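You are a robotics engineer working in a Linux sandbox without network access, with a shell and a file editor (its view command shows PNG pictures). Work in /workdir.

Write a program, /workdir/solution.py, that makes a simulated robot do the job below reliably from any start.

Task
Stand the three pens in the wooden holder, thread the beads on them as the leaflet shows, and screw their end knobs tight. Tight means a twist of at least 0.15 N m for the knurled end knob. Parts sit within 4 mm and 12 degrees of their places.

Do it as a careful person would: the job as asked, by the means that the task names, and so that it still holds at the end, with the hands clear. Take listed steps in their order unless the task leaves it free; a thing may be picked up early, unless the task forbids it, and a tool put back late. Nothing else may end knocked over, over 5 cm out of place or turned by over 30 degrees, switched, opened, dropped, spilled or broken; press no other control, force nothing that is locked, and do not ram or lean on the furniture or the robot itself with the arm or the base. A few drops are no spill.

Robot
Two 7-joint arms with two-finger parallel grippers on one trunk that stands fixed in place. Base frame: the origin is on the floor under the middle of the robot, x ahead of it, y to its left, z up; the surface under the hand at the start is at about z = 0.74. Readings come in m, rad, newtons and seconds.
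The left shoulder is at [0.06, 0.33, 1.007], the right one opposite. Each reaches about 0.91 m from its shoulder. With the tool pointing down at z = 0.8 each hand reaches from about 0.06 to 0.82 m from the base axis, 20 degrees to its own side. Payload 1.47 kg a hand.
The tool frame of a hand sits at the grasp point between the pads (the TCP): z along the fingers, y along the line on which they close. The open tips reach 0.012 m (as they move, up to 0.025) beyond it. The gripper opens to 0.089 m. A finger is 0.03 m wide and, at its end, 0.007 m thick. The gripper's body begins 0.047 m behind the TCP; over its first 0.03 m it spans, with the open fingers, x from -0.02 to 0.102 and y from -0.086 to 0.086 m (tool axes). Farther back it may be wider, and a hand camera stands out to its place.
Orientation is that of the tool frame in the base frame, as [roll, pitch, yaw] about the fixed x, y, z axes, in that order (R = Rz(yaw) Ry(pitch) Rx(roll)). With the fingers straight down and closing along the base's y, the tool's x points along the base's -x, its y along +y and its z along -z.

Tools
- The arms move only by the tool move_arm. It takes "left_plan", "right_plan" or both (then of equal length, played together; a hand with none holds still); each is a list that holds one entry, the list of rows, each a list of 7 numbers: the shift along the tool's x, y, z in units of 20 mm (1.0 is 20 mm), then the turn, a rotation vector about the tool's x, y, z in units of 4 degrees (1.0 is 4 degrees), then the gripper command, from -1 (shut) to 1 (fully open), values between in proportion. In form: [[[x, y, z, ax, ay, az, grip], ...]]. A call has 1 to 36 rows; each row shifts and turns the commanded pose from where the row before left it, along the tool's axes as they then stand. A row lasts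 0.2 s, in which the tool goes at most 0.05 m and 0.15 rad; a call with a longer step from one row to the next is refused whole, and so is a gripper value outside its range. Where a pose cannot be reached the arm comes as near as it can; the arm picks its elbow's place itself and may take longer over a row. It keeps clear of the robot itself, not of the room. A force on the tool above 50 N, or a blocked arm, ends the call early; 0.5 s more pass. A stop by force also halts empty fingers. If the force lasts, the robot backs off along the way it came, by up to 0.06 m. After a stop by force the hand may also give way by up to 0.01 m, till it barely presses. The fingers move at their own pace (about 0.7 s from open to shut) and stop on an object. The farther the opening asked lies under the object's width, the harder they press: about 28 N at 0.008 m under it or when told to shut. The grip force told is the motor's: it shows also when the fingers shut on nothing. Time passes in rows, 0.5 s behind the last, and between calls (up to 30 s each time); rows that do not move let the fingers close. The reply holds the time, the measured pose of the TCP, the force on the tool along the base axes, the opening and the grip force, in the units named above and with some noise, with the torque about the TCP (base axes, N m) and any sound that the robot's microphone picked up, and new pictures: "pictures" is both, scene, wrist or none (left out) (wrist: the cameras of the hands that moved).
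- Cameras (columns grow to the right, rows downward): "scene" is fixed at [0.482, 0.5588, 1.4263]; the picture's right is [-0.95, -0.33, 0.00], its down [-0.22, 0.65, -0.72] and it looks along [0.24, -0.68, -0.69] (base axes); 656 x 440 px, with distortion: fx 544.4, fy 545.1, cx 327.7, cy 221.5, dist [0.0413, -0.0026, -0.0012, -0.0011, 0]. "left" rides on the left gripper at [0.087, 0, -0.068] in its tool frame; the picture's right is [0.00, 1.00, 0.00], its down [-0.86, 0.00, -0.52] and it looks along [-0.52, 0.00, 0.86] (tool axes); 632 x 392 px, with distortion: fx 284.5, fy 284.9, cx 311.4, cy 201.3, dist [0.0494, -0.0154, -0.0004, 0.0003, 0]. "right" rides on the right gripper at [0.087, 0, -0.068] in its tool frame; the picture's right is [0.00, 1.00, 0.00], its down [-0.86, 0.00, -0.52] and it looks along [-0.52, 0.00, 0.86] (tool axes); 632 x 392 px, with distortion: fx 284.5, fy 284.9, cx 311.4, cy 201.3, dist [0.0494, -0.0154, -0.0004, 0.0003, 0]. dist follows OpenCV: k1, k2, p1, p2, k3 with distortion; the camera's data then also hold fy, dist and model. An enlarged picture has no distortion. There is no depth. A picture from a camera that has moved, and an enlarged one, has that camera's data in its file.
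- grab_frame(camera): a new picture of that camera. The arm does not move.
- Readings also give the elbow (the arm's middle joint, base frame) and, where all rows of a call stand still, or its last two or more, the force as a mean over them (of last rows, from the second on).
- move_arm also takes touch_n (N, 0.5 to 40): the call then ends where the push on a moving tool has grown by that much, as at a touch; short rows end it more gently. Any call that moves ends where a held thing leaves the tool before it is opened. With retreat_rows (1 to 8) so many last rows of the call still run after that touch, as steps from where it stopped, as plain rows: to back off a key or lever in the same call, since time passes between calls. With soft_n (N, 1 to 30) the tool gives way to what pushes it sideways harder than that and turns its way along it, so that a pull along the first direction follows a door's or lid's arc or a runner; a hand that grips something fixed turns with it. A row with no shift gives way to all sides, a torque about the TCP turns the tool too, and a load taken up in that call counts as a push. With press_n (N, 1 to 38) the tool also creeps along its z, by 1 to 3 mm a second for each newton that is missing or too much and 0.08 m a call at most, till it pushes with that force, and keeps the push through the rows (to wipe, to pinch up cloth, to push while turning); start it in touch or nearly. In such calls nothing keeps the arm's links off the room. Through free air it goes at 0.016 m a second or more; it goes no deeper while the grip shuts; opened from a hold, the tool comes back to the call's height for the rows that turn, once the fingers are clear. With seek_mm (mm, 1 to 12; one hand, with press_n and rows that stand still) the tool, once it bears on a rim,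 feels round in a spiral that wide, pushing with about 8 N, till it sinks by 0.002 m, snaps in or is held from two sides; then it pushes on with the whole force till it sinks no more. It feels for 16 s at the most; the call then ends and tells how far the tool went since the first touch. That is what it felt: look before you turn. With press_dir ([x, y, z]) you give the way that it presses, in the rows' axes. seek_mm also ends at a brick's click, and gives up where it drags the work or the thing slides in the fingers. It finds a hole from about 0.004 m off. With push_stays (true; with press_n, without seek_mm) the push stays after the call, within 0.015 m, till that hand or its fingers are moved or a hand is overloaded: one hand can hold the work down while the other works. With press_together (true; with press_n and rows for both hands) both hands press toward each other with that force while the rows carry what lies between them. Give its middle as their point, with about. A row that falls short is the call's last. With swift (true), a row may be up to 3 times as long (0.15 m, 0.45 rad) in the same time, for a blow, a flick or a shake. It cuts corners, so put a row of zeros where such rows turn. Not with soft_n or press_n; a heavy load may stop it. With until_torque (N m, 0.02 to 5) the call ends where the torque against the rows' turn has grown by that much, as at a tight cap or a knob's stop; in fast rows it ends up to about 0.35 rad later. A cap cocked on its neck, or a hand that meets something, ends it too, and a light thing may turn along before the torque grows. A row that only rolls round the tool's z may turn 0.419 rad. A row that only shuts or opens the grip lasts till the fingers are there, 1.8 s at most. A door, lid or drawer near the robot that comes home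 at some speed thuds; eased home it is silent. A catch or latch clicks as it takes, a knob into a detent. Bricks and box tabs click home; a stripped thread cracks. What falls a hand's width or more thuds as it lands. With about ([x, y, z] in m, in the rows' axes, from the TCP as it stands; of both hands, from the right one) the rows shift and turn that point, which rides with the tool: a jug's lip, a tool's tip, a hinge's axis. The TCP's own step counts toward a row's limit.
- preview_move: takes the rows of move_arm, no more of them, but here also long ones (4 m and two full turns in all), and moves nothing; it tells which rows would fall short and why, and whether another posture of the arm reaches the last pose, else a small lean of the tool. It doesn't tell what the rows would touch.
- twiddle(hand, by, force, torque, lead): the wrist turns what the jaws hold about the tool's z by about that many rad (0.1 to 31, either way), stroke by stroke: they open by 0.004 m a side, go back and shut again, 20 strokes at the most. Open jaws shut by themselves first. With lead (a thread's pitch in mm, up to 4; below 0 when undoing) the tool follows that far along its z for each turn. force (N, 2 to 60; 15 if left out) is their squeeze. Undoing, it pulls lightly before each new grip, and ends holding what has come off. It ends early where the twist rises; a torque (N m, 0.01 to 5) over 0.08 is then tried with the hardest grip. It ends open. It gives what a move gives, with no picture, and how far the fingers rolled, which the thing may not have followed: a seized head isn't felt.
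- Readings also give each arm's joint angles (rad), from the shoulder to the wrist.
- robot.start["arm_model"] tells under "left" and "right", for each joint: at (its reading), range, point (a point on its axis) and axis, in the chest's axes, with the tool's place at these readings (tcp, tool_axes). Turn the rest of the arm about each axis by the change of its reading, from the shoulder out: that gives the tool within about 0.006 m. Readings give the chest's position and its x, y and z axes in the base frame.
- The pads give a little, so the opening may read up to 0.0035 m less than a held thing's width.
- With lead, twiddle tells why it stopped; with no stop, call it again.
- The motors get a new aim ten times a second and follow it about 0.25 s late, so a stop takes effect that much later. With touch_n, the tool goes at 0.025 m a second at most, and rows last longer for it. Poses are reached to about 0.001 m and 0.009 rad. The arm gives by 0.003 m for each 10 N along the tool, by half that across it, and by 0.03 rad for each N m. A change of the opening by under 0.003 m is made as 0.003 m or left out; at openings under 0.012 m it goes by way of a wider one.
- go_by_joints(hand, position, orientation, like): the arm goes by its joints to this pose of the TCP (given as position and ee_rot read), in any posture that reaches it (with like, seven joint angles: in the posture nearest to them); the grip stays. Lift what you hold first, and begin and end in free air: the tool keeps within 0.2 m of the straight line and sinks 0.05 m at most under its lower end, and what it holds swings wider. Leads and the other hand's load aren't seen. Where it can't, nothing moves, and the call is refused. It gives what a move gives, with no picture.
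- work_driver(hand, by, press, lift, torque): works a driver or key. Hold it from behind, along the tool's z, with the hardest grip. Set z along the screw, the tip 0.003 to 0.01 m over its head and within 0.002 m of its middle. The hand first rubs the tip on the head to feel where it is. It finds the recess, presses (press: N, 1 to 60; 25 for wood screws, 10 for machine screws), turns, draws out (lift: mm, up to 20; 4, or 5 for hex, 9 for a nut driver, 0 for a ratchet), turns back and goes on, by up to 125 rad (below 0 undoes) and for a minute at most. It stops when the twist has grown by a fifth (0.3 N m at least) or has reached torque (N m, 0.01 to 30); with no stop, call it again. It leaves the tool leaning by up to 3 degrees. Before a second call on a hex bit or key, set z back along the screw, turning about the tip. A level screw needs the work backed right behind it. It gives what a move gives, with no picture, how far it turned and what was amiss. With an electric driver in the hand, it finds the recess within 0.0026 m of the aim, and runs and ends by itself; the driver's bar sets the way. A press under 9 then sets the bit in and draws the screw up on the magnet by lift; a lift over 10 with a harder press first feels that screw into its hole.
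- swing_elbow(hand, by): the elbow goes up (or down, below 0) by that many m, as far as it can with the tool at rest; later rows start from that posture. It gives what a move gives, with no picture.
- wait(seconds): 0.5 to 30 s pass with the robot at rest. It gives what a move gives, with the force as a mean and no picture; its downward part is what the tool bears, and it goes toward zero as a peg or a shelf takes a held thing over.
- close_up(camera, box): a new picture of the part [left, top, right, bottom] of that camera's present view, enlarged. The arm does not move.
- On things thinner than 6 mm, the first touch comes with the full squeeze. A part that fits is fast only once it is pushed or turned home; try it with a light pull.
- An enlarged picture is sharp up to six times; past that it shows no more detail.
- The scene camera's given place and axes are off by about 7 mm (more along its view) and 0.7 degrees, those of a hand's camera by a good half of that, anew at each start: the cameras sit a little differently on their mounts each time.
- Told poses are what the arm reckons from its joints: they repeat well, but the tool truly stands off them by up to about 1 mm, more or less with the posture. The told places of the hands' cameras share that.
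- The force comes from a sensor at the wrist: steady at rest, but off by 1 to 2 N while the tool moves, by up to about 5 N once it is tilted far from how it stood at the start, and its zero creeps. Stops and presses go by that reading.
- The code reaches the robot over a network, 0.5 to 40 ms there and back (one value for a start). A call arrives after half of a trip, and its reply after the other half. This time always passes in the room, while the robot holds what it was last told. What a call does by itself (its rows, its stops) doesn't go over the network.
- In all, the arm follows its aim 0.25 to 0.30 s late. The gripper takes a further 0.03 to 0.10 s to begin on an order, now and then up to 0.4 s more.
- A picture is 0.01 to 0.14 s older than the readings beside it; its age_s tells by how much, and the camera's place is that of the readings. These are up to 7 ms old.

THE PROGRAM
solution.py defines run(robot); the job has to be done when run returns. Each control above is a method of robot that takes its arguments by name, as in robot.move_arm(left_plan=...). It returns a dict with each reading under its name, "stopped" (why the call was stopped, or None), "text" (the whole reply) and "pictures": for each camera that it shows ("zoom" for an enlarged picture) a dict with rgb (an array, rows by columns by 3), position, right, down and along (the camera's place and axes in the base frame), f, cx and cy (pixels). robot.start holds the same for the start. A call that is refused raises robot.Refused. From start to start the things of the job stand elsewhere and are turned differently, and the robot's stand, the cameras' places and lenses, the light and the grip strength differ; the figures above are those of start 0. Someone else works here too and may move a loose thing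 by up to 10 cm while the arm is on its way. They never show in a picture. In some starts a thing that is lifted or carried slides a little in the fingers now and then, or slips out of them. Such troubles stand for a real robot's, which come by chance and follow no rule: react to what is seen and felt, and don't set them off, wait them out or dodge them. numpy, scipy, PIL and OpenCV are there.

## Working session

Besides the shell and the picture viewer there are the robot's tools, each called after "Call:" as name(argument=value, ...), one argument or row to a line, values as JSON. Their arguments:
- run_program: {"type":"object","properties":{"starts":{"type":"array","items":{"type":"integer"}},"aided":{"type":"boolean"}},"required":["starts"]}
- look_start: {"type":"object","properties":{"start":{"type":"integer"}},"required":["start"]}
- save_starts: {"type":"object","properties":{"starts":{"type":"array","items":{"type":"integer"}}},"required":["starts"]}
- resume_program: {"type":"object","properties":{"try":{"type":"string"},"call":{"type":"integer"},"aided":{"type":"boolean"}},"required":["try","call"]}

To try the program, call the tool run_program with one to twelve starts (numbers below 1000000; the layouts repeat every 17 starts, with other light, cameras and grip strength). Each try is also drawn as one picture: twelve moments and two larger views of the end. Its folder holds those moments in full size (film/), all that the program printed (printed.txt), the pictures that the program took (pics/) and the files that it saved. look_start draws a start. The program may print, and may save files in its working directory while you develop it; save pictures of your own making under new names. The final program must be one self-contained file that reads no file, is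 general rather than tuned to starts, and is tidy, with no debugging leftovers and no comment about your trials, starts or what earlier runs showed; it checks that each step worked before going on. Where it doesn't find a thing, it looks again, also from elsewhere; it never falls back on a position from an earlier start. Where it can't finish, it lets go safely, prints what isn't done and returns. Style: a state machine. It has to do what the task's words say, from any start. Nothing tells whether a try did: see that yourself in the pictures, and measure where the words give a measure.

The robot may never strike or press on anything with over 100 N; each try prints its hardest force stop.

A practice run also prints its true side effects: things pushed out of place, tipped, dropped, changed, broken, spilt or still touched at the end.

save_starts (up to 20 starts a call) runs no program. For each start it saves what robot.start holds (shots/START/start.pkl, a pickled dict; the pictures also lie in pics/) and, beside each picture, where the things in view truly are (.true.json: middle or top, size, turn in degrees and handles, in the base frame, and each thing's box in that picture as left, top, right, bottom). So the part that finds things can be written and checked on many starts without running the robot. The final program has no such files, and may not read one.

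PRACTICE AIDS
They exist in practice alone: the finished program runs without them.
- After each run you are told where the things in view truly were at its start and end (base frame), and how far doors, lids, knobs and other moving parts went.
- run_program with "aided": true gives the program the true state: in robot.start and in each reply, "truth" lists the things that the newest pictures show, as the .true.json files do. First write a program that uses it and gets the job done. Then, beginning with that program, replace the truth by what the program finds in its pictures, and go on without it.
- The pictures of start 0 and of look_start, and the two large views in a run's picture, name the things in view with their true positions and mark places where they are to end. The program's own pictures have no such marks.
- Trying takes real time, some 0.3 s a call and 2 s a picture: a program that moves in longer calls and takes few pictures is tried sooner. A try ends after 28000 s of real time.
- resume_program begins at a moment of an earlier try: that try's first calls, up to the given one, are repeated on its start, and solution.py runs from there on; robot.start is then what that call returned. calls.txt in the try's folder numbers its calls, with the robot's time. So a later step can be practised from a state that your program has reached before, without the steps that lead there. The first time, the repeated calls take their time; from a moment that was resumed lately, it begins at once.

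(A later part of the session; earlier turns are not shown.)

```bash
cd /workdir && cat dev/p1_geom.py dev/p5_hand.py; cat dev/harness.py dev/x4.py
```

```text
"""Beaded pens: stand three pens in the holder, thread the beads, screw the knobs tight.

All lengths are in metres and all angles in radians, in the robot's base frame.
"""
import itertools

import cv2
import numpy as np
from scipy.optimize import least_squares
from scipy.spatial.transform import Rotation

MM = 0.001
DEG = np.pi / 180
UP = np.array([0.0, 0.0, 1.0])


# ------------------------------------------------------------------ geometry

def unit(v):
    v = np.asarray(v, float)
    return v / np.maximum(np.linalg.norm(v, axis=-1, keepdims=True), 1e-12)


def norm(v):
    return float(np.linalg.norm(v))


def wrap(angle, period=2 * np.pi):
    return (angle + period / 2) % period - period / 2


def heading(yaw):
    return np.array([np.cos(yaw), np.sin(yaw), 0.0])


def bearing(v):
    return float(np.arctan2(v[1], v[0]))


def at_height(point, z):
    return np.array([point[0], point[1], z])


def angle_between(a, b):
    return float(np.arccos(np.clip(unit(a) @ unit(b), -1, 1)))


def turn(rotvec):
    return cv2.Rodrigues(np.asarray(rotvec, float))[0]


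def rotvec(matrix):
    return Rotation.from_matrix(matrix).as_rotvec()


def frame_along(axis, hint=(1.0, 0.0, 0.0)):
    """Axes whose z is `axis` and whose x is as near to `hint` as can be."""
    z = unit(axis)
    y = np.cross(z, hint)
    if norm(y) < 1e-3:
        y = np.cross(z, np.roll(hint, 1))
    y = unit(y)
    return np.column_stack([np.cross(y, z), y, z])


def tool_axes(azimuth, pitch=0.0):
    """Fingers down with the camera towards `azimuth`, then raised that way by `pitch`."""
    return frame_along(-UP, heading(azimuth)) @ turn([0, pitch, 0])


class Pose:
    """A place `p` and axes `R`; a part's z is its own axis."""

    def __init__(self, p, R=np.eye(3)):
        self.p = np.array(p, float)
        self.R = np.array(R, float)

    @property
    def axis(self):
        return self.R[:, 2]

    def __call__(self, local):
        return np.asarray(local, float) @ self.R.T + self.p

    def __mul__(self, other):
        return Pose(self(other.p), self.R @ other.R)

    def inverse(self):
        return Pose(-self.R.T @ self.p, self.R.T)

    def local(self, points):
        return (np.asarray(points, float) - self.p) @ self.R

    def shifted(self, by):
        return Pose(self.p + by, self.R)

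    def nudged(self, x):
        """Moved by x[:3] and turned by x[3:6], both in its own axes."""
        return Pose(self(x[:3]), self.R @ turn(x[3:6]))


def upright(point, yaw=0.0):
    return Pose(point, turn(UP * yaw))


def other_way_up(pose):
    return pose * Pose([0, 0, 0], turn([np.pi, 0, 0]))


# ------------------------------------------------------------------ a hand

FULL_OPENING = 0.0889
FINGERTIP = 0.024       # how far the nearly shut fingers reach past the TCP
MAX_ROWS = 36
ARM_LENGTH = 0.649      # shoulder to wrist, stretched
WRIST_BACK = 0.247      # from the TCP back to the wrist, along the tool
WRIST_ASIDE = 0.076     # and across the tool
WRIST_RADIUS = 0.043
CAMERA_BLOCK = (0.0, 0.104, -1, 0.028, -0.1, -0.047)
BODY_BLOCK = (-0.055, 0.055, -1, 0.055, -0.26, -0.083)


class Trouble(Exception):
    """A step did not go as planned; the state machine looks again and starts it anew."""


class Hand:
    """One arm with its gripper and camera."""

    def __init__(self, robot, name):
        self.robot, self.name = robot, name
        self.side = 1 if name == 'left' else -1
        start = robot.start
        chest = Pose(start['chest position'], np.transpose(start['chest axes']))
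        self.shoulder = chest(start['arm_model'][name]['point'][0])
        self.reading = start
        self.aim = self.pose
        self.opening = FULL_OPENING
        self.held = None                # pose of the held thing in the tool's axes
        self.unsure = False             # it has slid so that this pose is not known
        self.fix = Pose([0, 0, 0])
        self.blank = View(start['pictures'][name])
        self.table = self.blank.table
        self.mount_samples = []
        self.view_of(start['pictures'][name])

    # readings

    def read(self, what):
        return self.reading[f'{self.name}_{what}']

    @property
    def pose(self):
        return Pose(self.read('position'), Rotation.from_euler('xyz', self.read('ee_rot')).as_matrix())

    @property
    def width(self):
        return self.read('grip_width')

    @property
    def holding(self):
        return self.opening == 0 and self.width > 8 * MM

    @property
    def level(self):
        """Whether the fingers point sideways rather than down."""
        return self.aim.axis[2] > -0.8

    def call(self, control, **arguments):
        try:
            self.reading = getattr(self.robot, control)(**arguments)
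        except self.robot.Refused as refusal:
            raise Trouble(f'{control} was refused: {refusal}')
        return self.reading['stopped']

    # camera

    @property
    def mount(self):
        return CAMERA_MOUNT.nudged(np.median(self.mount_samples, 0))

    @property
    def camera(self):
        return self.pose * self.mount * self.fix

    def view_of(self, picture):
        if len(self.mount_samples) < 25:
            seen = (self.pose * CAMERA_MOUNT).inverse() * View(picture).told
            self.mount_samples.append(np.r_[seen.p, rotvec(seen.R)])
        return View(picture, self.fix, self.mount, self.table, self.width)

    def look(self, point=None, span=None):
        """A picture; with `point`, enlarged so that it is about `span` high around that point."""
        if point is None:
            return self.view_of(self.robot.grab_frame(camera=self.name)['pictures'][self.name])
        local = self.camera.local(point)
        size = self.blank.size
        zoom = np.clip(size[1] * max(local[2], 0.02) / (self.blank.focal[1] * span), 1.05, 6)
        half = np.round(size / zoom / 2)
        middle = np.clip(np.round(self.blank.pixels(local)), half, size - half)
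        box = [int(v) for v in np.r_[middle - half, middle + half]]
        return self.view_of(self.robot.close_up(camera=self.name, box=box)['pictures']['zoom'])

    def viewpoint(self, point, azimuth, distance, right=0.0, down=-0.3, pitch=0.0):
        """A tool pose in reach that shows `point` at that distance and that place in the picture."""
        for more in np.arange(0, 56, 5) * DEG:
            axes = tool_axes(azimuth, pitch + more)
            pose = Pose(point - axes @ CAMERA_MOUNT(np.array([right, down, 1.0]) * distance), axes)
            if self.can_reach(pose):
                return pose
        return None

    # reach

    def stretch(self, pose):
        """The length of arm that this pose needs."""
        to_shoulder = pose.local(self.shoulder) + [0, 0, WRIST_BACK]
        return float(np.hypot(to_shoulder[2], norm(to_shoulder[:2]) - WRIST_ASIDE))

    def outward(self, point):
        return bearing(point - self.shoulder)

    def twist(self, pose):
        """How far the camera's side is turned from the way that the arm points."""
        return wrap(bearing(np.cross(pose.R[:, 1], -UP)) - self.outward(pose([0, 0, -WRIST_BACK / 2])))

    def azimuth(self, pose):
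        """The camera's side, counted so that the last joint never passes its end."""
        return self.outward(pose([0, 0, -WRIST_BACK / 2])) + self.twist(pose)

    def can_reach(self, pose, spare=8 * MM):
        return 0.24 < self.stretch(pose) < ARM_LENGTH - spare and abs(self.twist(pose)) < 140 * DEG

    def raised(self, pose, z):
        """The pose at that height or above, drawn in as far as the arm's length asks."""
        if pose.p[2] >= z:
            return pose
        pose = Pose(at_height(pose.p, z), pose.R)
        while self.stretch(pose) > ARM_LENGTH - 3 * MM:
            pose = pose.shifted(-2 * MM * heading(self.outward(pose([0, 0, -WRIST_BACK]))))
        return pose

    def clearance(self, pose, points, opening=None):
        """The least distance between the hand at that pose and the points (x, y, z, radius)."""
        half = (self.opening if opening is None else opening) / 2
        blocks = [(-FINGER_HALF_WIDTH, FINGER_HALF_WIDTH, half + inner, half + outer, low, high)
                  for inner, outer, low, high in FINGER_BLOCKS]
        blocks += [(-0.022, 0.022, -1, half + 0.045, -0.085, -0.047), CAMERA_BLOCK, BODY_BLOCK]
        if self.holding:
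            blocks.append((-0.012, 0.012, -1, 0.012, 0.0, 0.03))
        local = pose.local(points[:, :3])[:, None]
        local[..., 1] = np.abs(local[..., 1])
        blocks = np.array(blocks)
        outside = np.maximum(np.maximum(blocks[:, ::2] - local, local - blocks[:, 1::2]), 0)
        return float((np.linalg.norm(outside, axis=-1) - points[:, 3:]).min())

    # motion

    def path(self, stops, step):
        """Poses from the present aim through the stops, one for each row."""
        poses = [self.aim]
        for end in stops:
            start = poses[-1]
            a0, a1 = self.azimuth(start), self.azimuth(end)
            lean0, lean1 = turn(-UP * a0) @ start.R, turn(-UP * a1) @ end.R
            lean = rotvec(lean0.T @ lean1)
            count = max(1, int(np.ceil(max(norm(end.p - start.p) / step, np.hypot(a1 - a0, norm(lean)) / 0.12))))
            poses += [Pose(start.p + t * (end.p - start.p), turn(UP * (a0 + t * (a1 - a0))) @ lean0 @ turn(t * lean))
                      for t in np.arange(1, count + 1) / count]
        return poses

    def send(self, steps, **options):
        grip = float(np.clip(2 * self.opening / FULL_OPENING - 1, -1, 1))
        rows = [[float(v) for v in np.r_[step.p / 0.02, rotvec(step.R) / (4 * DEG), grip]] for step in steps]
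        return self.call('move_arm', **{f'{self.name}_plan': [rows]}, **options)

    def move(self, *stops, step=0.03, settle=1, **options):
        """Go through the poses; gives the reason if the move was stopped on the way."""
        poses = self.path(stops, step)
        poses += poses[-1:] * settle
        for first in range(0, len(poses) - 1, MAX_ROWS):
            batch = poses[first:first + MAX_ROWS + 1]
            stopped = self.send([a.inverse() * b for a, b in zip(batch, batch[1:])], **options)
            error = batch[-1].inverse() * self.pose
            astray = 'press_n' not in options and (norm(error.p) > 6 * MM or norm(rotvec(error.R)) > 3 * DEG)
            if stopped or astray:
                self.aim = self.pose
                return stopped or 'the pose is out of reach'
            self.aim = batch[-1]
        if 'press_n' in options:
            self.aim = self.pose
        elif 'touch_n' not in options:
            self.aim = self.aim.nudged(0.3 * np.r_[error.p, rotvec(error.R)])
        return None

    def go(self, *stops, **options):
        """A move that has to arrive."""
        stopped = self.move(*stops, **options)
        if stopped:
            raise Trouble(f'{self.name} arm: {stopped}')

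    def roll(self, angle, push=0.0, **options):
        """Push on a little and turn clockwise about the tool's axis; gives the turn and why it ended early."""
        if abs(angle) < DEG:
            return 0.0, None
        before = self.azimuth(self.aim)
        count = int(np.ceil(abs(angle) / 0.41))
        stopped = self.send([Pose(UP * push)] + [upright([0, 0, 0], angle / count)] * count, **options)
        self.aim = self.pose if stopped else self.aim * upright(UP * push, angle)
        return before - self.azimuth(self.aim), stopped

    def lift_elbow(self, limit=0.39):
        """Swing the elbow back up once it has strayed out to the side or in to the trunk."""
        if not 0.12 < self.read('elbow')[1] * self.side < limit:
            was = self.read('elbow')  #DBG
            self.call('swing_elbow', hand=self.name, by=0.15)
            print('   elbow', self.name, was, self.read('elbow'), (self.pose.p - self.aim.p) / MM)  #DBG
            self.aim = self.pose

    def unwind(self):
        """With the upper arm upright, turn its two joints back, so that the elbow can later lean forward."""
        self.lift_elbow(0.375)
        joints = list(self.read('joint angles'))
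        if abs(joints[0]) > 0.9:
            joints[:3] = 0.0, joints[1] * np.cos(joints[0]), wrap(joints[0] + joints[2])
            self.swing_to(self.pose, joints)

    def swing_to(self, pose, joints):
        """Go to the pose by the joints, in the posture nearest to these; tells whether there was a way."""
        was = self.read('joint angles')  #DBG
        try:
            self.call('go_by_joints', hand=self.name, position=pose.p.tolist(), like=[float(angle) for angle in joints],
                      orientation=Rotation.from_matrix(pose.R).as_euler('xyz').tolist())
        except Trouble:
            print('   swing refused', self.name, was)  #DBG
            return False
        print('   swing', self.name, np.round(was, 1), np.round(self.read('joint angles'), 1), self.read('elbow'), (self.pose.p - pose.p) / MM)  #DBG
        self.aim = self.pose
        return norm(self.aim.p - pose.p) < 0.01

    def grip(self, opening):
        self.opening = opening
        self.send([Pose([0, 0, 0])])

    def back_off(self, distance):
        self.go(self.aim * Pose([0, 0, -distance]), step=0.012)

    def rise(self, z):
        self.go(self.raised(self.aim, z), step=0.012)


# ---- dev recorder
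import pickle as _pk, sys as _sys, traceback as _tb
np.set_printoptions(precision=3, suppress=True, linewidth=200)
_out=[]; _print=print
def print(*a):
    t=' '.join(str(x) for x in a); _out.append(t); open('dbg.txt','a').write(t+'\n')
    if t.startswith(('Trouble','Not done','All three','The knob')) or 'Error' in t: _print(t[-600:], '[%s]'%[o for o in _out if o.startswith('==')][-1][3:])
class Rec:
    def __init__(s,robot): s._r=robot; s.start=robot.start; s.Refused=robot.Refused; s.log=[]; s.n=0; s.job=None; s.margin={}; s.snaps={}; s.joints=[]
    def __getattr__(s,name):
        f=getattr(s._r,name)
        def g(**k):
            r=f(**k); s.n+=1
            if s.job:
                fr=_sys._getframe(1); st=[]
                while fr:
                    if isinstance(fr.f_locals.get('self'),Job) and fr.f_code.co_name not in('run','<genexpr>','<listcomp>'): st.append(fr.f_code.co_name)
                    fr=fr.f_back
                tag='/'.join(st[::-1])
                for c,p in (r.get('pictures') or {}).items():
                    h=getattr(s.job,k.get('camera',c),s.job.hand); p=dict(p); p['rgb']=cv2.imencode('.jpg',p['rgb'],[1,97,cv2.IMWRITE_JPEG_SAMPLING_FACTOR,cv2.IMWRITE_JPEG_SAMPLING_FACTOR_444])[1]
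                    P=lambda q: q and (q.p,q.R); part=s.job.part
                    s.log.append(dict(tag=tag,n=s.n,cam=h.name,pic=p,truth=r.get('truth'),fix=P(h.fix),mount=P(h.mount),table=h.table,width=h.width,held=P(h.held),holder=P(s.job.holder),part=part and part.name,pose=part and P(part.pose),hole=part and part.hole))
                for hn in ('left','right'):
                    if hn+'_joint angles' in r:
                        q=np.array(r[hn+'_joint angles']); rg=np.array(s.job.robot_start['arm_model'][hn]['range']); m=np.minimum(q-rg[:,0],rg[:,1]-q)
                        ey=abs(r[hn+'_elbow'][1]); s.joints.append((s.n,tag,name,hn,q,r[hn+'_elbow'],r[hn+'_position'],r['clock']))
                        if ey>s.margin.get(hn+' elbow',(0,))[0]: s.margin[hn+' elbow']=(round(ey,3),s.n,tag)
                        if m.min()<s.margin.get(hn,(9,))[0]: s.margin[hn]=(round(float(m.min()),2),'q%d'%(m.argmin()+1),s.n,tag)
            if r.get('stopped'):
                if 'as was asked' not in r['stopped'] and 'amount asked' not in r['stopped']: print('   [call %d %s stopped: %s]'%(s.n,name,r['stopped']))
            elif 'out of reach' in r['text']: print('   [call %d %s]'%(s.n,[l for l in r['text'].split('\n') if 'out of reach' in l]))
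            for l in r['text'].split('\n'):
                if 'sound' in l.lower() and 'no sound' not in l.lower() and name!='close_up' and name!='grab_frame': print('   [call %d %s]'%(s.n,l[:150]))
            return r
        return g
def _snap(job,state):
    hs=[{k:v for k,v in h.__dict__.items() if k not in('robot','blank','reading')} for h in job.hands]
    def enc(o):
        if isinstance(o,Pose): return ('Pose',o.p,o.R)
        if isinstance(o,View): return None
        if isinstance(o,Turned): return ('Shape',[ROUND,FLOWER,KNOB].index(o))
        if isinstance(o,Hand): return ('Hand',o.name)
        if isinstance(o,Part): return ('Part',o.name)
        if isinstance(o,dict): return {k:enc(v) for k,v in o.items()}
        if isinstance(o,list): return [enc(v) for v in o]
        return o
    return dict(state=state.__name__,hands=enc(hs),parts=[enc(p.__dict__) for p in job.parts],job=enc({k:v for k,v in job.__dict__.items() if k not in('left','right','hands','parts','robot_start') and not callable(v) or isinstance(v,Pose)}))
def _restore(job,sn):
    def dec(o):
        if isinstance(o,tuple) and o and isinstance(o[0],str):
            if o[0]=='Pose': return Pose(o[1],o[2])
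            if o[0]=='Shape': return [ROUND,FLOWER,KNOB][o[1]]
            if o[0]=='Hand': return getattr(job,o[1])
            if o[0]=='Part': return [p for p in job.parts if p.name==o[1]][0]
        if isinstance(o,dict): return {k:dec(v) for k,v in o.items()}
        if isinstance(o,list): return [dec(v) for v in o]
        return o
    for h,d in zip(job.hands,sn['hands']): h.__dict__.update(dec(d))
    by={p.name:p for p in job.parts}; job.parts=[by[d['name']] for d in sn['parts']]
    for p,d in zip(job.parts,sn['parts']): p.__dict__.update(dec(d))
    job.__dict__.update(dec(sn['job'])); return getattr(job,sn['state'])
def run(robot):
    rec=Rec(robot); state=None; now=robot.start
    if RESUME:
        old=_pk.loads(__import__('zlib').decompress(__import__('base64').b64decode(RESUME))); rec.start=old['start']; rec.n=old['n']
        for c in ('left','right'): rec.start['pictures'][c]['rgb']=np.zeros((392,632,3),np.uint8)
    job=Job(rec); job.robot_start=rec.start; rec.job=job
    if RESUME:
        state=_restore(job,old['snap'])
        r=rec.wait(seconds=0.5)
        for h in job.hands: h.reading=r
    def wrapped(name):
        f=getattr(job,name)
        def g():
            if sum(o.startswith('Trouble') for o in _out)>DEV_TROUBLES or max(h.reading['clock'] for h in job.hands)>DEV_CLOCK: _print('dev stop at',name,job.part and job.part.name); return None
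            rec.snaps[rec.n]=_snap(job,f); print('== %d %s %s t=%.0f'%(rec.n,name,job.part.name if job.part else '',max(h.reading['clock'] for h in job.hands))); return f()
        g.__name__=name; return g
    for name in STATES: 
        if hasattr(job,name): setattr(job,name,wrapped(name))
    try: job.run(state and getattr(job,state.__name__))
    except Exception: print(_tb.format_exc()[-900:])
    print('margins',rec.margin,'t',max(h.reading['clock'] for h in job.hands))
    _pk.dump(dict(start=rec.start,log=rec.log,snaps=rec.snaps,joints=rec.joints),open('log.pkl','wb'))
STATES='survey find_holder fetch_holder calibrate find_part pick_pen stand_pen pick_turned thread_bead lay_down start_knob hold_pen run_down tighten_knob recover give_up finish'.split()
def rounded(d): return {str(k):round(v,2) for k,v in sorted(d.items())}
DEV_TROUBLES=7; DEV_CLOCK=1500
def knob_truth(job):
    if not job.robot_start.get('truth') and not RESUME: return ''
    t=job.left.robot._r.grab_frame(camera='left').get('truth') or []; job.left.robot.n+=1; ax=job.on_axis(job.part,0)
    return [(int(x['yaw']),x['centre'][2]) for x in t if norm(np.array(x['centre'][:2])-ax[:2])<0.012 and x['name'][:4]=='knur']

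DEV_TROUBLES=60; DEV_CLOCK=3500
_dropped=set(); _rng=np.random.default_rng(5)
_bring=Job.bring_over_rod
def _drop_bring(self,hand,part):
    if part.name not in _dropped:
        _dropped.add(part.name); f=_rng.uniform(0.15,0.9); goal=self.over_rod(hand,self.on_axis(part,ROD_TOP),0.028)
        z=_rng.uniform(0.80,0.90) if f<0.6 else 0.93
        self.travel(hand,Pose(at_height((1-f)*hand.aim.p+f*goal.p,z),hand.aim.R))
        print('   DROP at',hand.pose.p); hand.grip(0.04); hand.grip(0); raise Trouble('test drop')
    return _bring(self,hand,part)
Job.bring_over_rod=_drop_bring
```

```bash
cd /workdir && cat dev/p4_parts.py dev/p3_holder.py
```

```text
# ------------------------------------------------------------------ beads and knobs
# Their pose is their middle, with z along the bore.

BEAD_COLOURS = ('white', 'pink', 'red', 'orange', 'yellow', 'green', 'blue')
PART_HEIGHT = 16 * MM
TRAY_FLOOR = TABLE + 4 * MM
PETAL_CENTRE = 0.517        # a petal is a circle around this share of the flower's radius


class Turned:
    """The outline of a bead or knob, from its profile (radius, z) and the rings on it, in mm."""

    def __init__(self, profile, rings, petals=0):
        profile = np.array(profile, float) * MM
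        self.rings, self.petals = rings, petals
        self.radius = profile[:, 0].max()
        steps = np.linspace(0, len(profile) - 1, 25)
        radius, z = (np.interp(steps, np.arange(len(profile)), column)[:, None] for column in profile.T)
        a = np.arange(180) * 2 * DEG
        if petals:
            off = wrap(a, 2 * np.pi / petals)
            radius = radius * (PETAL_CENTRE * np.cos(off) + np.sqrt((1 - PETAL_CENTRE) ** 2 - (PETAL_CENTRE * np.sin(off)) ** 2))
        self.surface = np.stack([radius * np.cos(a), radius * np.sin(a), z + 0 * a], -1).reshape(-1, 3)

    def __call__(self, eye):
        return self.silhouette(eye) + self.marks(eye)

    def marks(self, eye):
        return [ring(name, radius * MM, z * MM, 20) for name, radius, z, widest in self.rings
                if angle_between(eye - UP * z * MM, UP * z) < widest * DEG]

    def silhouette(self, eye, sectors=100):
        seen = self.surface @ frame_along(eye)
        flat = seen[:, :2] / (norm(eye) - seen[:, 2:])
        sector = (np.arctan2(flat[:, 1], flat[:, 0]) / (2 * np.pi) * sectors + sectors).astype(int) % sectors
        order = np.lexsort((np.linalg.norm(flat, axis=1), sector))
        rim = self.surface[order[np.r_[np.diff(sector[order]) > 0, True]]]
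        return [('rim', rim[::2], unit(np.roll(rim, -1, 0) - np.roll(rim, 1, 0))[::2])]

    def standing(self):
        return [turn(UP * yaw) for yaw in (np.arange(6) * 12 * DEG if self.petals else [0.0])]

    def toppled(self):
        """Every other way in which it may have come to rest."""
        tilts = {ROUND: (30, 50, 70, 90), FLOWER: (90,), KNOB: (90, 135, 180)}[self]
        return [frame_along(heading(yaw) * np.sin(tilt * DEG) + UP * np.cos(tilt * DEG), UP) @ spin
                for tilt in tilts for yaw in np.arange(16 if tilt < 180 else 1) * 22.5 * DEG
                for spin in self.standing()[::3]]


def both_ends(*rings):
    return [(name, radius, end * z, widest) for end in (1, -1) for name, radius, z, widest in rings]


BORE = both_ends(('mouth', 3.35, 8.0, 70), ('bore', 2.12, 6.85, 40))
ROUND = Turned([(9.5 * np.cos(a), 9.5 * np.sin(a)) for a in np.linspace(-1, 1, 25)],
               BORE + both_ends(('flat', 5.27, 8.0, 70)))
FLOWER = Turned([(7.75, -8), (11.13, -6), (11.6, -3), (11.94, 0), (11.6, 3), (11.13, 6), (7.75, 8)], BORE, petals=5)
KNOB = Turned([(6.3, -8), (6.9, -7.4), (6.9, 2.85), (6.7, 4.05), (2.96, 8)],
              [('flat', 2.96, 8, 70), ('shoulder', 6.7, 4.05, 45)])


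def within_reach(point):
    """Whether the point is on that part of the table where a hand has room to work."""
    return 0.3 < point[0] < 0.88 and abs(point[1]) < 0.475


def peaks(score, least, apart, count):
    """The (row, column) of the highest tops of a map."""
    tops = np.argwhere((score >= cv2.dilate(score, np.ones((apart, apart), np.uint8))) & (score > least))
    return sorted(tops, key=lambda top: -score[tuple(top)])[:count]


def lumps(plan, cell_map, least, count):
    """The places where the map is high on a patch of about a bead's size and low all round it."""
    r = np.hypot(*np.mgrid[-11:12, -11:12]) * plan.step
    disc, around = r < 8.5 * MM, (r > 16 * MM) & (r < 22 * MM)
    kernel = (disc / disc.sum() - 2 * around / around.sum()).astype(np.float32)
    score = cv2.filter2D(np.where(plan.seen, cell_map, 0.15).astype(np.float32), -1, kernel)
    spots = [plan.point(top[::-1]) for top in peaks(score * plan.seen, least, 11, 3 * count)]
    return [spot for spot in spots if within_reach(spot)][:count]


def likely_spots(view, colour):
    """Where a part of that colour may lie: patches of the colour, then small things not unlike it."""
    plan = Plan(view, TRAY_FLOOR + 10 * MM, *DESK, step=2 * MM)
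    unlike = np.linalg.norm(cv2.blur(plan.tint, (5, 5))[..., 1:] - TINTS[colour], axis=-1)
    things = [spot for spot in lumps(plan, plan.edges(), 0.2, 25) if plan.at(unlike, spot[None])[0] < 0.45]
    return (lumps(plan, likeness(plan.tint, colour), 0.15, 4) if colour in BEAD_COLOURS else []) + things[:6]


def outline_spots(view, shape):
    """Where in an enlarged picture the standing shape's outline matches."""
    z = TRAY_FLOOR + PART_HEIGHT / 2
    middle = view.on_level(view.size / 2, z)
    shrink = int(np.clip(round(view.scale(middle) * 0.4 * MM), 1, 3))
    total, shifts = Trace(view, shape, Pose(middle)).match_map(view.size[0] / 2, shrink)
    tops = peaks(total, 0.25, int(view.scale(middle) * 16 * MM / shrink), 3)
    return [view.on_level(view.size / 2 + shifts[top[::-1]], z) for top in tops]


def fit_upright(view, shape, start, reach):
    """A fit that keeps about the height and the axis of `start`."""
    found, _ = search(view, shape, start, spread(5, 5, 5, 0.01, 0.01), reach, behind_fingers)
    poses = Pose(view.on_level(view.project(found.p), start.p[2]), start.R), start
    return max((Fit([view], shape, pose, spread(3, 3, 3, 1, 10 if shape.petals else 0.01), behind_fingers)
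                for pose in poses), key=lambda fit: fit.score)


def fit_tilted(view, shape, start, reach):
    """A fit whose place is first taken from the silhouette, and its tilt from the rings inside it."""
    pose, _ = search(view, shape.silhouette, start, spread(2, 2, 3, 0.01, 0.01), reach, behind_fingers)
    if shape.marks(pose.local(view.eye)):
        pose, _ = search(view, shape.marks, pose, spread(0.01, 0.01, 0.01, 10, 0.01), 1.5 * MM, behind_fingers)
    return Fit([view], shape, pose, spread(1.5, 1.5, 3, 5, 5 if shape.petals else 0.01), behind_fingers)


def fit_resting(view, shape, point, orientations, reach):
    """The best fit of a shape that rests near that point in one of these orientations."""
    fits = [(fit_upright if axes[2, 2] > 0.99 else fit_tilted)(view, shape, Pose(point, axes), reach)
            for axes in orientations]
    return max(fits, key=lambda fit: fit.score)


def fit_held(view, shape, was):
    """The best fit of a shape that was at that pose in the fingers and may have slid or tipped since."""
    tilts = [heading(way) * size * DEG for size, count in ((0, 1), (12, 8), (24, 12), (38, 12))
             for way in np.arange(count) * 2 * np.pi / count]
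    fits = [fit_tilted(view, shape, Pose(was.p, turn(view.tool.R @ tilt) @ was.R), 8 * MM) for tilt in tilts]
    return max(fits, key=lambda fit: fit.score + 2 * (fit is fits[0]))


def colour_at(view, point):
    """The name of the colour of the bead at that point."""
    facing = Pose(point, frame_along(view.eye - point))
    points = np.vstack([ring('', radius * MM, 0.0, 16)[1] for radius in (4, 5.5, 7)])
    tint = np.median(view.tint(sample(view.blurred(1.1), view.project(facing(points))[None])[0]), 0)
    likes = {colour: float(likeness(tint, colour)) for colour in BEAD_COLOURS}
    print('      tint', tint, max(likes, key=likes.get), round(max(likes.values()), 2))  #DBG
    return max(likes, key=likes.get) if max(likes.values()) > 0.001 else None


def identify(view, shape, point):
    """The pose of the part near that point if it has that shape, be it standing or toppled."""
    shapes = ROUND, FLOWER, KNOB
    fits = [(rival, fit_resting(view, rival, point, rival.standing(), 13 * MM)) for rival in shapes]
    if max(fit.match for _, fit in fits) < 0.7:
        fits += [(rival, fit_resting(view, rival, point, rival.toppled(), 13 * MM)) for rival in shapes]
    best, fit = max(fits, key=lambda pair: pair[1].score * pair[1].match)
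    print('   candidate', point, [(round(f.match, 2), round(f.score)) for _, f in fits], fit.pose.p, fit.pose.axis)  #DBG
    return fit.pose if best is shape and fit.match > 0.6 and fit.count > 25 else None


# ------------------------------------------------------------------ pens
# A pen's pose is its tip, with z towards the rod and two corners of the barrel along y.

PEN_COLOURS = ('pink', 'teal', 'purple')        # left to right, seen from the holder's lettered side
BARREL = 13 * MM, 82 * MM
COLLAR_TOP = 86 * MM
PEN_LENGTH = 140 * MM
PEN_SEATED = TABLE + 6 * MM         # height of the tip in the holder
ON_RIM = HOLDER_TOP - PEN_SEATED - BARREL[0]      # how much higher it is with the barrel on the hole's rim
PEN_ON_RAILS = TABLE + 18 * MM      # height of its axis


def pen_outline(eye):
    corners = hexagon(12 * MM)
    facing = [np.dot(eye - corners[i], corners[i] + corners[i - 1]) > 0 for i in range(6)]
    edges = flanks('rod', 1.5 * MM, COLLAR_TOP + 8 * MM, PEN_LENGTH - 2 * MM, eye, 7)
    for i in range(6):
        if facing[i] != facing[(i + 1) % 6]:
            edges.append(line('barrel', corners[i] + UP * (BARREL[0] + 2 * MM), corners[i] + UP * BARREL[1], 20))
        if facing[i]:
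            for z, shrink in ((BARREL[0] - MM, 0.85), (BARREL[1], 1.0)):
                edges.append(line('end', shrink * corners[i - 1] + UP * z, shrink * corners[i] + UP * z, 3))
    if eye[2] > COLLAR_TOP + 10 * MM:
        edges.append(ring('collar', 5.6 * MM, COLLAR_TOP, 12))
    for side in (1, -1):
        across = heading(bearing(eye) + side * np.pi / 2)
        edges.append(line('cone', across * 0.6 * MM, across * 4.4 * MM + UP * 10 * MM, 5))
    return edges


def pen_spots(view, colour):
    """Middle and direction of each barrel-sized patch of that colour."""
    plan = Plan(view, PEN_ON_RAILS, *DESK, step=2 * MM)
    like = np.sqrt(likeness(plan.tint, colour)) * plan.seen
    rows, columns = np.mgrid[-26:27, -26:27] * plan.step
    yaws, scores = np.arange(0, 180, 4) * DEG, []
    for yaw in yaws:
        along = np.abs(columns * np.cos(yaw) + rows * np.sin(yaw))
        across = np.abs(rows * np.cos(yaw) - columns * np.sin(yaw))
        inside = (along < 35 * MM) & (across < 6.5 * MM)
        around = (along < 48 * MM) & (across < 20 * MM) & ((along > 38 * MM) | (across > 10 * MM))
        scores.append(cv2.filter2D(like, -1, (inside / inside.sum() - 2 * around / around.sum()).astype(np.float32)))
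    return [(plan.point(top[::-1]), yaws[np.argmax(scores, 0)[tuple(top)]])
            for top in peaks(np.max(scores, 0), 0.25, 25, 3)]


def lying_pen(middle, yaw):
    return Pose(middle - heading(yaw) * np.mean(BARREL), frame_along(heading(yaw), UP))


def fit_lying_pen(view, pen):
    pose, _ = search(view, pen_outline, pen, spread(0.01, 6, 6, 0.01, 0.01), 8 * MM, behind_fingers)
    return Fit([view], pen_outline, pose, [6 * MM, 4 * MM, 4 * MM, 4 * DEG, 1.5 * DEG, 2 * DEG], behind_fingers,
               reaches=(10, 7, 4, 3, 2))


def end_for_end(pen):
    return lying_pen(pen([0, 0, np.mean(BARREL)]), bearing(-pen.axis))


def rod_contrast(view, pen):
    """How clearly a thin line shows where this pose has the rod."""
    across, along = np.meshgrid(np.arange(-7, 7.1, 0.5) * MM, np.arange(COLLAR_TOP + 5 * MM, PEN_LENGTH, 2 * MM))
    points = pen(along[..., None] * UP) + across[..., None] * unit(np.cross(pen.axis, view.eye - pen.p))
    uv = view.project(points)
    seen = (view.inside(uv) & ~behind_fingers(view, points)).all(1)
    if seen.sum() < 5:
        return 0.0
    tone = sample(view.tones(0.8)[..., 0], uv[seen])
    return float(np.abs(np.median(2 * tone[:, 10:-10] - tone[:, 5:-15] - tone[:, 15:-5], 0)).max())


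def pen_colour(view, pen):
    """Which pen's colour the barrel has."""
    points = pen(np.outer(np.linspace(0.02, 0.075, 12), UP))
    tint = np.median(view.tint(sample(view.blurred(1.1), view.project(points)[None])[0]), 0)
    return min(PEN_COLOURS, key=lambda colour: norm(tint[1:] - TINTS[colour]))


def fit_standing_pen(view, pen):
    def hidden(view, points):
        return behind_fingers(view, points) | (points[:, 2] < HOLDER_TOP + 2 * MM)

    pose, _ = search(view, pen_outline, pen, spread(3, 3, 3, 0.01, 0.01), 5 * MM, hidden)
    return Fit([view], pen_outline, pose, spread(1.5, 1.5, 4, 1, 4), hidden, prior=pen)


def rod_outline(eye, length):
    """The top `length` of a rod, in axes at its top."""
    edges = [ring('top', 0.85 * MM, 0.0, 12), ring('edge', 1.5 * MM, -0.7 * MM, 10, bearing(eye) + np.pi / 2, np.pi)]
    return edges + flanks('rod', 1.5 * MM, -length, -1.5 * MM, eye, 10)


# ------------------------------------------------------------------ the holder
# Its pose is the middle of its top, with x along the row of holes.

TABLE = 0.74
HOLDER_SIZE = np.array([170, 75, 42]) * MM
HOLDER_TOP = TABLE + HOLDER_SIZE[2]
HOLES = {k: np.array([k * 56 * MM, 0.0, -1.2 * MM]) for k in (-1, 0, 1)}
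DESK = np.array([0.28, -0.56]), np.array([0.95, 0.55])      # the part of the room that is mapped

TINTS = {'table': (0.0, 0.0), 'wood': (0.19, 0.28), 'grey': (-0.1, -0.21), 'white': (-0.06, -0.15),
         'pink': (0.5, -0.14), 'teal': (-1.2, -0.62), 'purple': (0.34, -0.67), 'red': (1.1, 0.26),
         'orange': (0.52, 0.81), 'yellow': (0.12, 1.15), 'green': (-0.7, 0.17), 'blue': (-0.62, -0.82)}


def likeness(tint, colour):
    """From 0 to 1: how much these tints look like that colour, in light or in shade."""
    wanted = np.array(TINTS[colour], np.float32)
    size = norm(wanted)
    stronger = tint[..., 1:] @ wanted / size - size
    aside = tint[..., 1:] @ wanted[::-1].dot([[1, 0], [0, -1]]).astype(np.float32) / size
    like = np.exp(-0.5 * (stronger / (0.03 + 0.3 * size)) ** 2 - 0.5 * (aside / (0.04 + 0.11 * size)) ** 2)
    return (like * (tint[..., 0] > (-0.7 if colour == 'white' else -1.7))).astype(np.float32)


def hole_outline(eye):
    corners = hexagon(12.4 * MM)
    return [line('hole', 0.85 * corners[i - 1] + 0.15 * corners[i], 0.15 * corners[i - 1] + 0.85 * corners[i], 4)
            for i in range(6)]


def holder_outline(eye):
    x, y, _ = HOLDER_SIZE / 2
    edges = []
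    for sign in (1, -1):
        edges.append(line('side', [sign * (8 * MM - x), sign * y, 0], [sign * (x - 8 * MM), sign * y, 0], 30))
        edges.append(line('end', [sign * x, sign * (y - 8 * MM), 0], [sign * x, sign * (8 * MM - y), 0], 20))
    return edges


def holder_corners(holder, grow=0.0, z=0.0):
    x, y, _ = HOLDER_SIZE / 2 + grow
    return holder([[x, y, z], [-x, y, z], [-x, -y, z], [x, -y, z]])


def holder_shift(a, b):
    return np.abs(holder_corners(a) - holder_corners(b)).max()


def wood_ends_at(view, holder):
    """Whether there is wood just inside each edge of the top that shows, and none just beyond it."""
    eye = holder.local(view.eye)
    for _, points, tangents in holder_outline(eye):
        out = np.cross(UP, tangents[0]) * np.sign(np.cross(UP, tangents[0]) @ points[0])
        beyond = [(6 * MM, False)] if (eye - points[0]) @ out < 0 else []
        for offset, wanted in [(-5 * MM, True)] + beyond:
            colours = view.colours(holder(points + offset * out))
            if len(colours) > 5 and ((likeness(view.tint(colours), 'wood') > 0.25).mean() > 0.3) != wanted:
                return False
    return True


def settle_holder(view, holder, reaches):
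    """How well the edges of the holder's top are found near that pose, and the pose that fits them."""
    fit = Fit([view], holder_outline, holder, spread(5, 5, 0.3, 0.05, 4), behind_fingers, reaches=reaches)
    support = min(fit.support.get('side', 0), fit.support.get('end', 0)) * (fit.count > 33)
    return support, upright(at_height(fit.pose.p, HOLDER_TOP), bearing(fit.pose.R[:, 0]))


def fit_holder(view, holder, reach=8 * MM, turns=(0,), slides=(0,)):
    """The holder's pose from the edges of its top, or None if it is not about there."""
    best = 0.45, None
    for degrees, slide in itertools.product(turns, slides):
        pose, _ = search(view, holder_outline, holder * upright([slide, 0, 0], degrees * DEG),
                         spread(8, 8, 0.01, 0.01, 0.1), reach, behind_fingers)
        support, pose = settle_holder(view, pose, (10, 7, 4, 3, 2))
        if support > best[0] and wood_ends_at(view, pose):
            best = support, pose
    return best[1]


def follow_holder(view, holder):
    """The holder's pose if it is about where it was, else wherever the picture shows it, or None."""
    support, pose = max((settle_holder(view, holder, (first, 3, 2)) for first in (3, 6)), key=lambda pair: pair[0])
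    if support > 0.55 and holder_shift(pose, holder) < 3.5 * MM:
        return pose
    return fit_holder(view, holder, 15 * MM, (0, 8, -8, 16, -16)) or spot_holder(view)


def spot_holder(view):
    """The holder's pose from the patch of wood colour, or None."""
    plan = Plan(view, HOLDER_TOP, *DESK, step=2 * MM)
    wood = (likeness(plan.tint, 'wood') > 0.25) & plan.seen
    vote = np.where(wood, 1.0, -0.6 * plan.seen).astype(np.float32)
    rough = plan.point(np.unravel_index(cv2.blur(vote, (35, 35)).argmax(), vote.shape)[::-1])
    shift = (view.eye - rough) * HOLDER_SIZE[2] / (view.eye[2] - TABLE)
    best = 0.0, None
    for yaw in np.arange(0, 180, 3) * DEG:
        top = holder_corners(upright([0, 0, 0], yaw))
        shape = polygon((141, 141), np.vstack([top, top + shift])[:, :2] / plan.step + 70)
        score = cv2.filter2D(vote, -1, shape, borderType=cv2.BORDER_CONSTANT) / shape.sum()
        if score.max() > best[0]:
            best = score.max(), upright(plan.point(np.unravel_index(score.argmax(), score.shape)[::-1]), yaw)
    return fit_holder(view, best[1], 15 * MM, (0, 7, -7), (0, 0.022, -0.022)) if best[0] > 0.25 else None


def sight_holes(view, holder):
    """The pixel of each empty hole that this view shows."""
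    found = {}
    for k, hole in HOLES.items():
        pose, match = search(view, hole_outline, holder * Pose(hole), spread(9, 9, 0.01, 0.01, 0.01), 20 * MM,
                             behind_fingers)
        fit = Fit([view], hole_outline, pose, spread(2, 2, 15, 0.01, 5), behind_fingers, reaches=(4, 3, 2))
        if fit.share > 0.7 and fit.count == 24:
            found[k] = view.project(fit.pose.p)
    return found


def calibrate(views, holder):
    """How the camera sits on its mount, the holder's pose, and the miss that is left (m)."""
    sightings = [(view, HOLES[k], uv) for view in views for k, uv in sight_holes(view, holder).items()]
    if len(sightings) < 7:
        return None
    unsure = np.r_[spread(4, 4, 6, 0.5, 0.5), spread(20, 20, 0.7, 0.05, 10)]

    def unpack(x):
        return Pose([0, 0, 0]).nudged((x * unsure)[:6]), holder.nudged((x * unsure)[6:])

    def misses(x):
        fix, pose = unpack(x)
        return np.concatenate([(view.pixels((view.told * fix).local(pose(hole))) - uv) / view.scale(pose.p)
                               for view, hole, uv in sightings])

    best = least_squares(lambda x: np.r_[misses(x) / (0.25 * MM), 0.7 * x], np.zeros(12), loss='soft_l1').x
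    return (*unpack(best), float(np.percentile(np.abs(misses(best)), 80)))


def lettering(view, holder, side):
    """How much print there is on the long face at that side (1 or -1) of the holder."""
    x, z = np.meshgrid(np.arange(-60, 60, 0.5) * MM, np.arange(-34, -8, 0.5) * MM)
    face = holder(np.stack([x, np.full_like(x, side * HOLDER_SIZE[1] / 2), z], -1))
    tone = view.tint(sample(view.blurred(1.1), view.project(face)))[..., 0]
    ink = cv2.morphologyEx(cv2.GaussianBlur(tone, (0, 0), 1), cv2.MORPH_BLACKHAT, np.ones((1, 13), np.uint8))
    return float(np.percentile(ink, 95))
```

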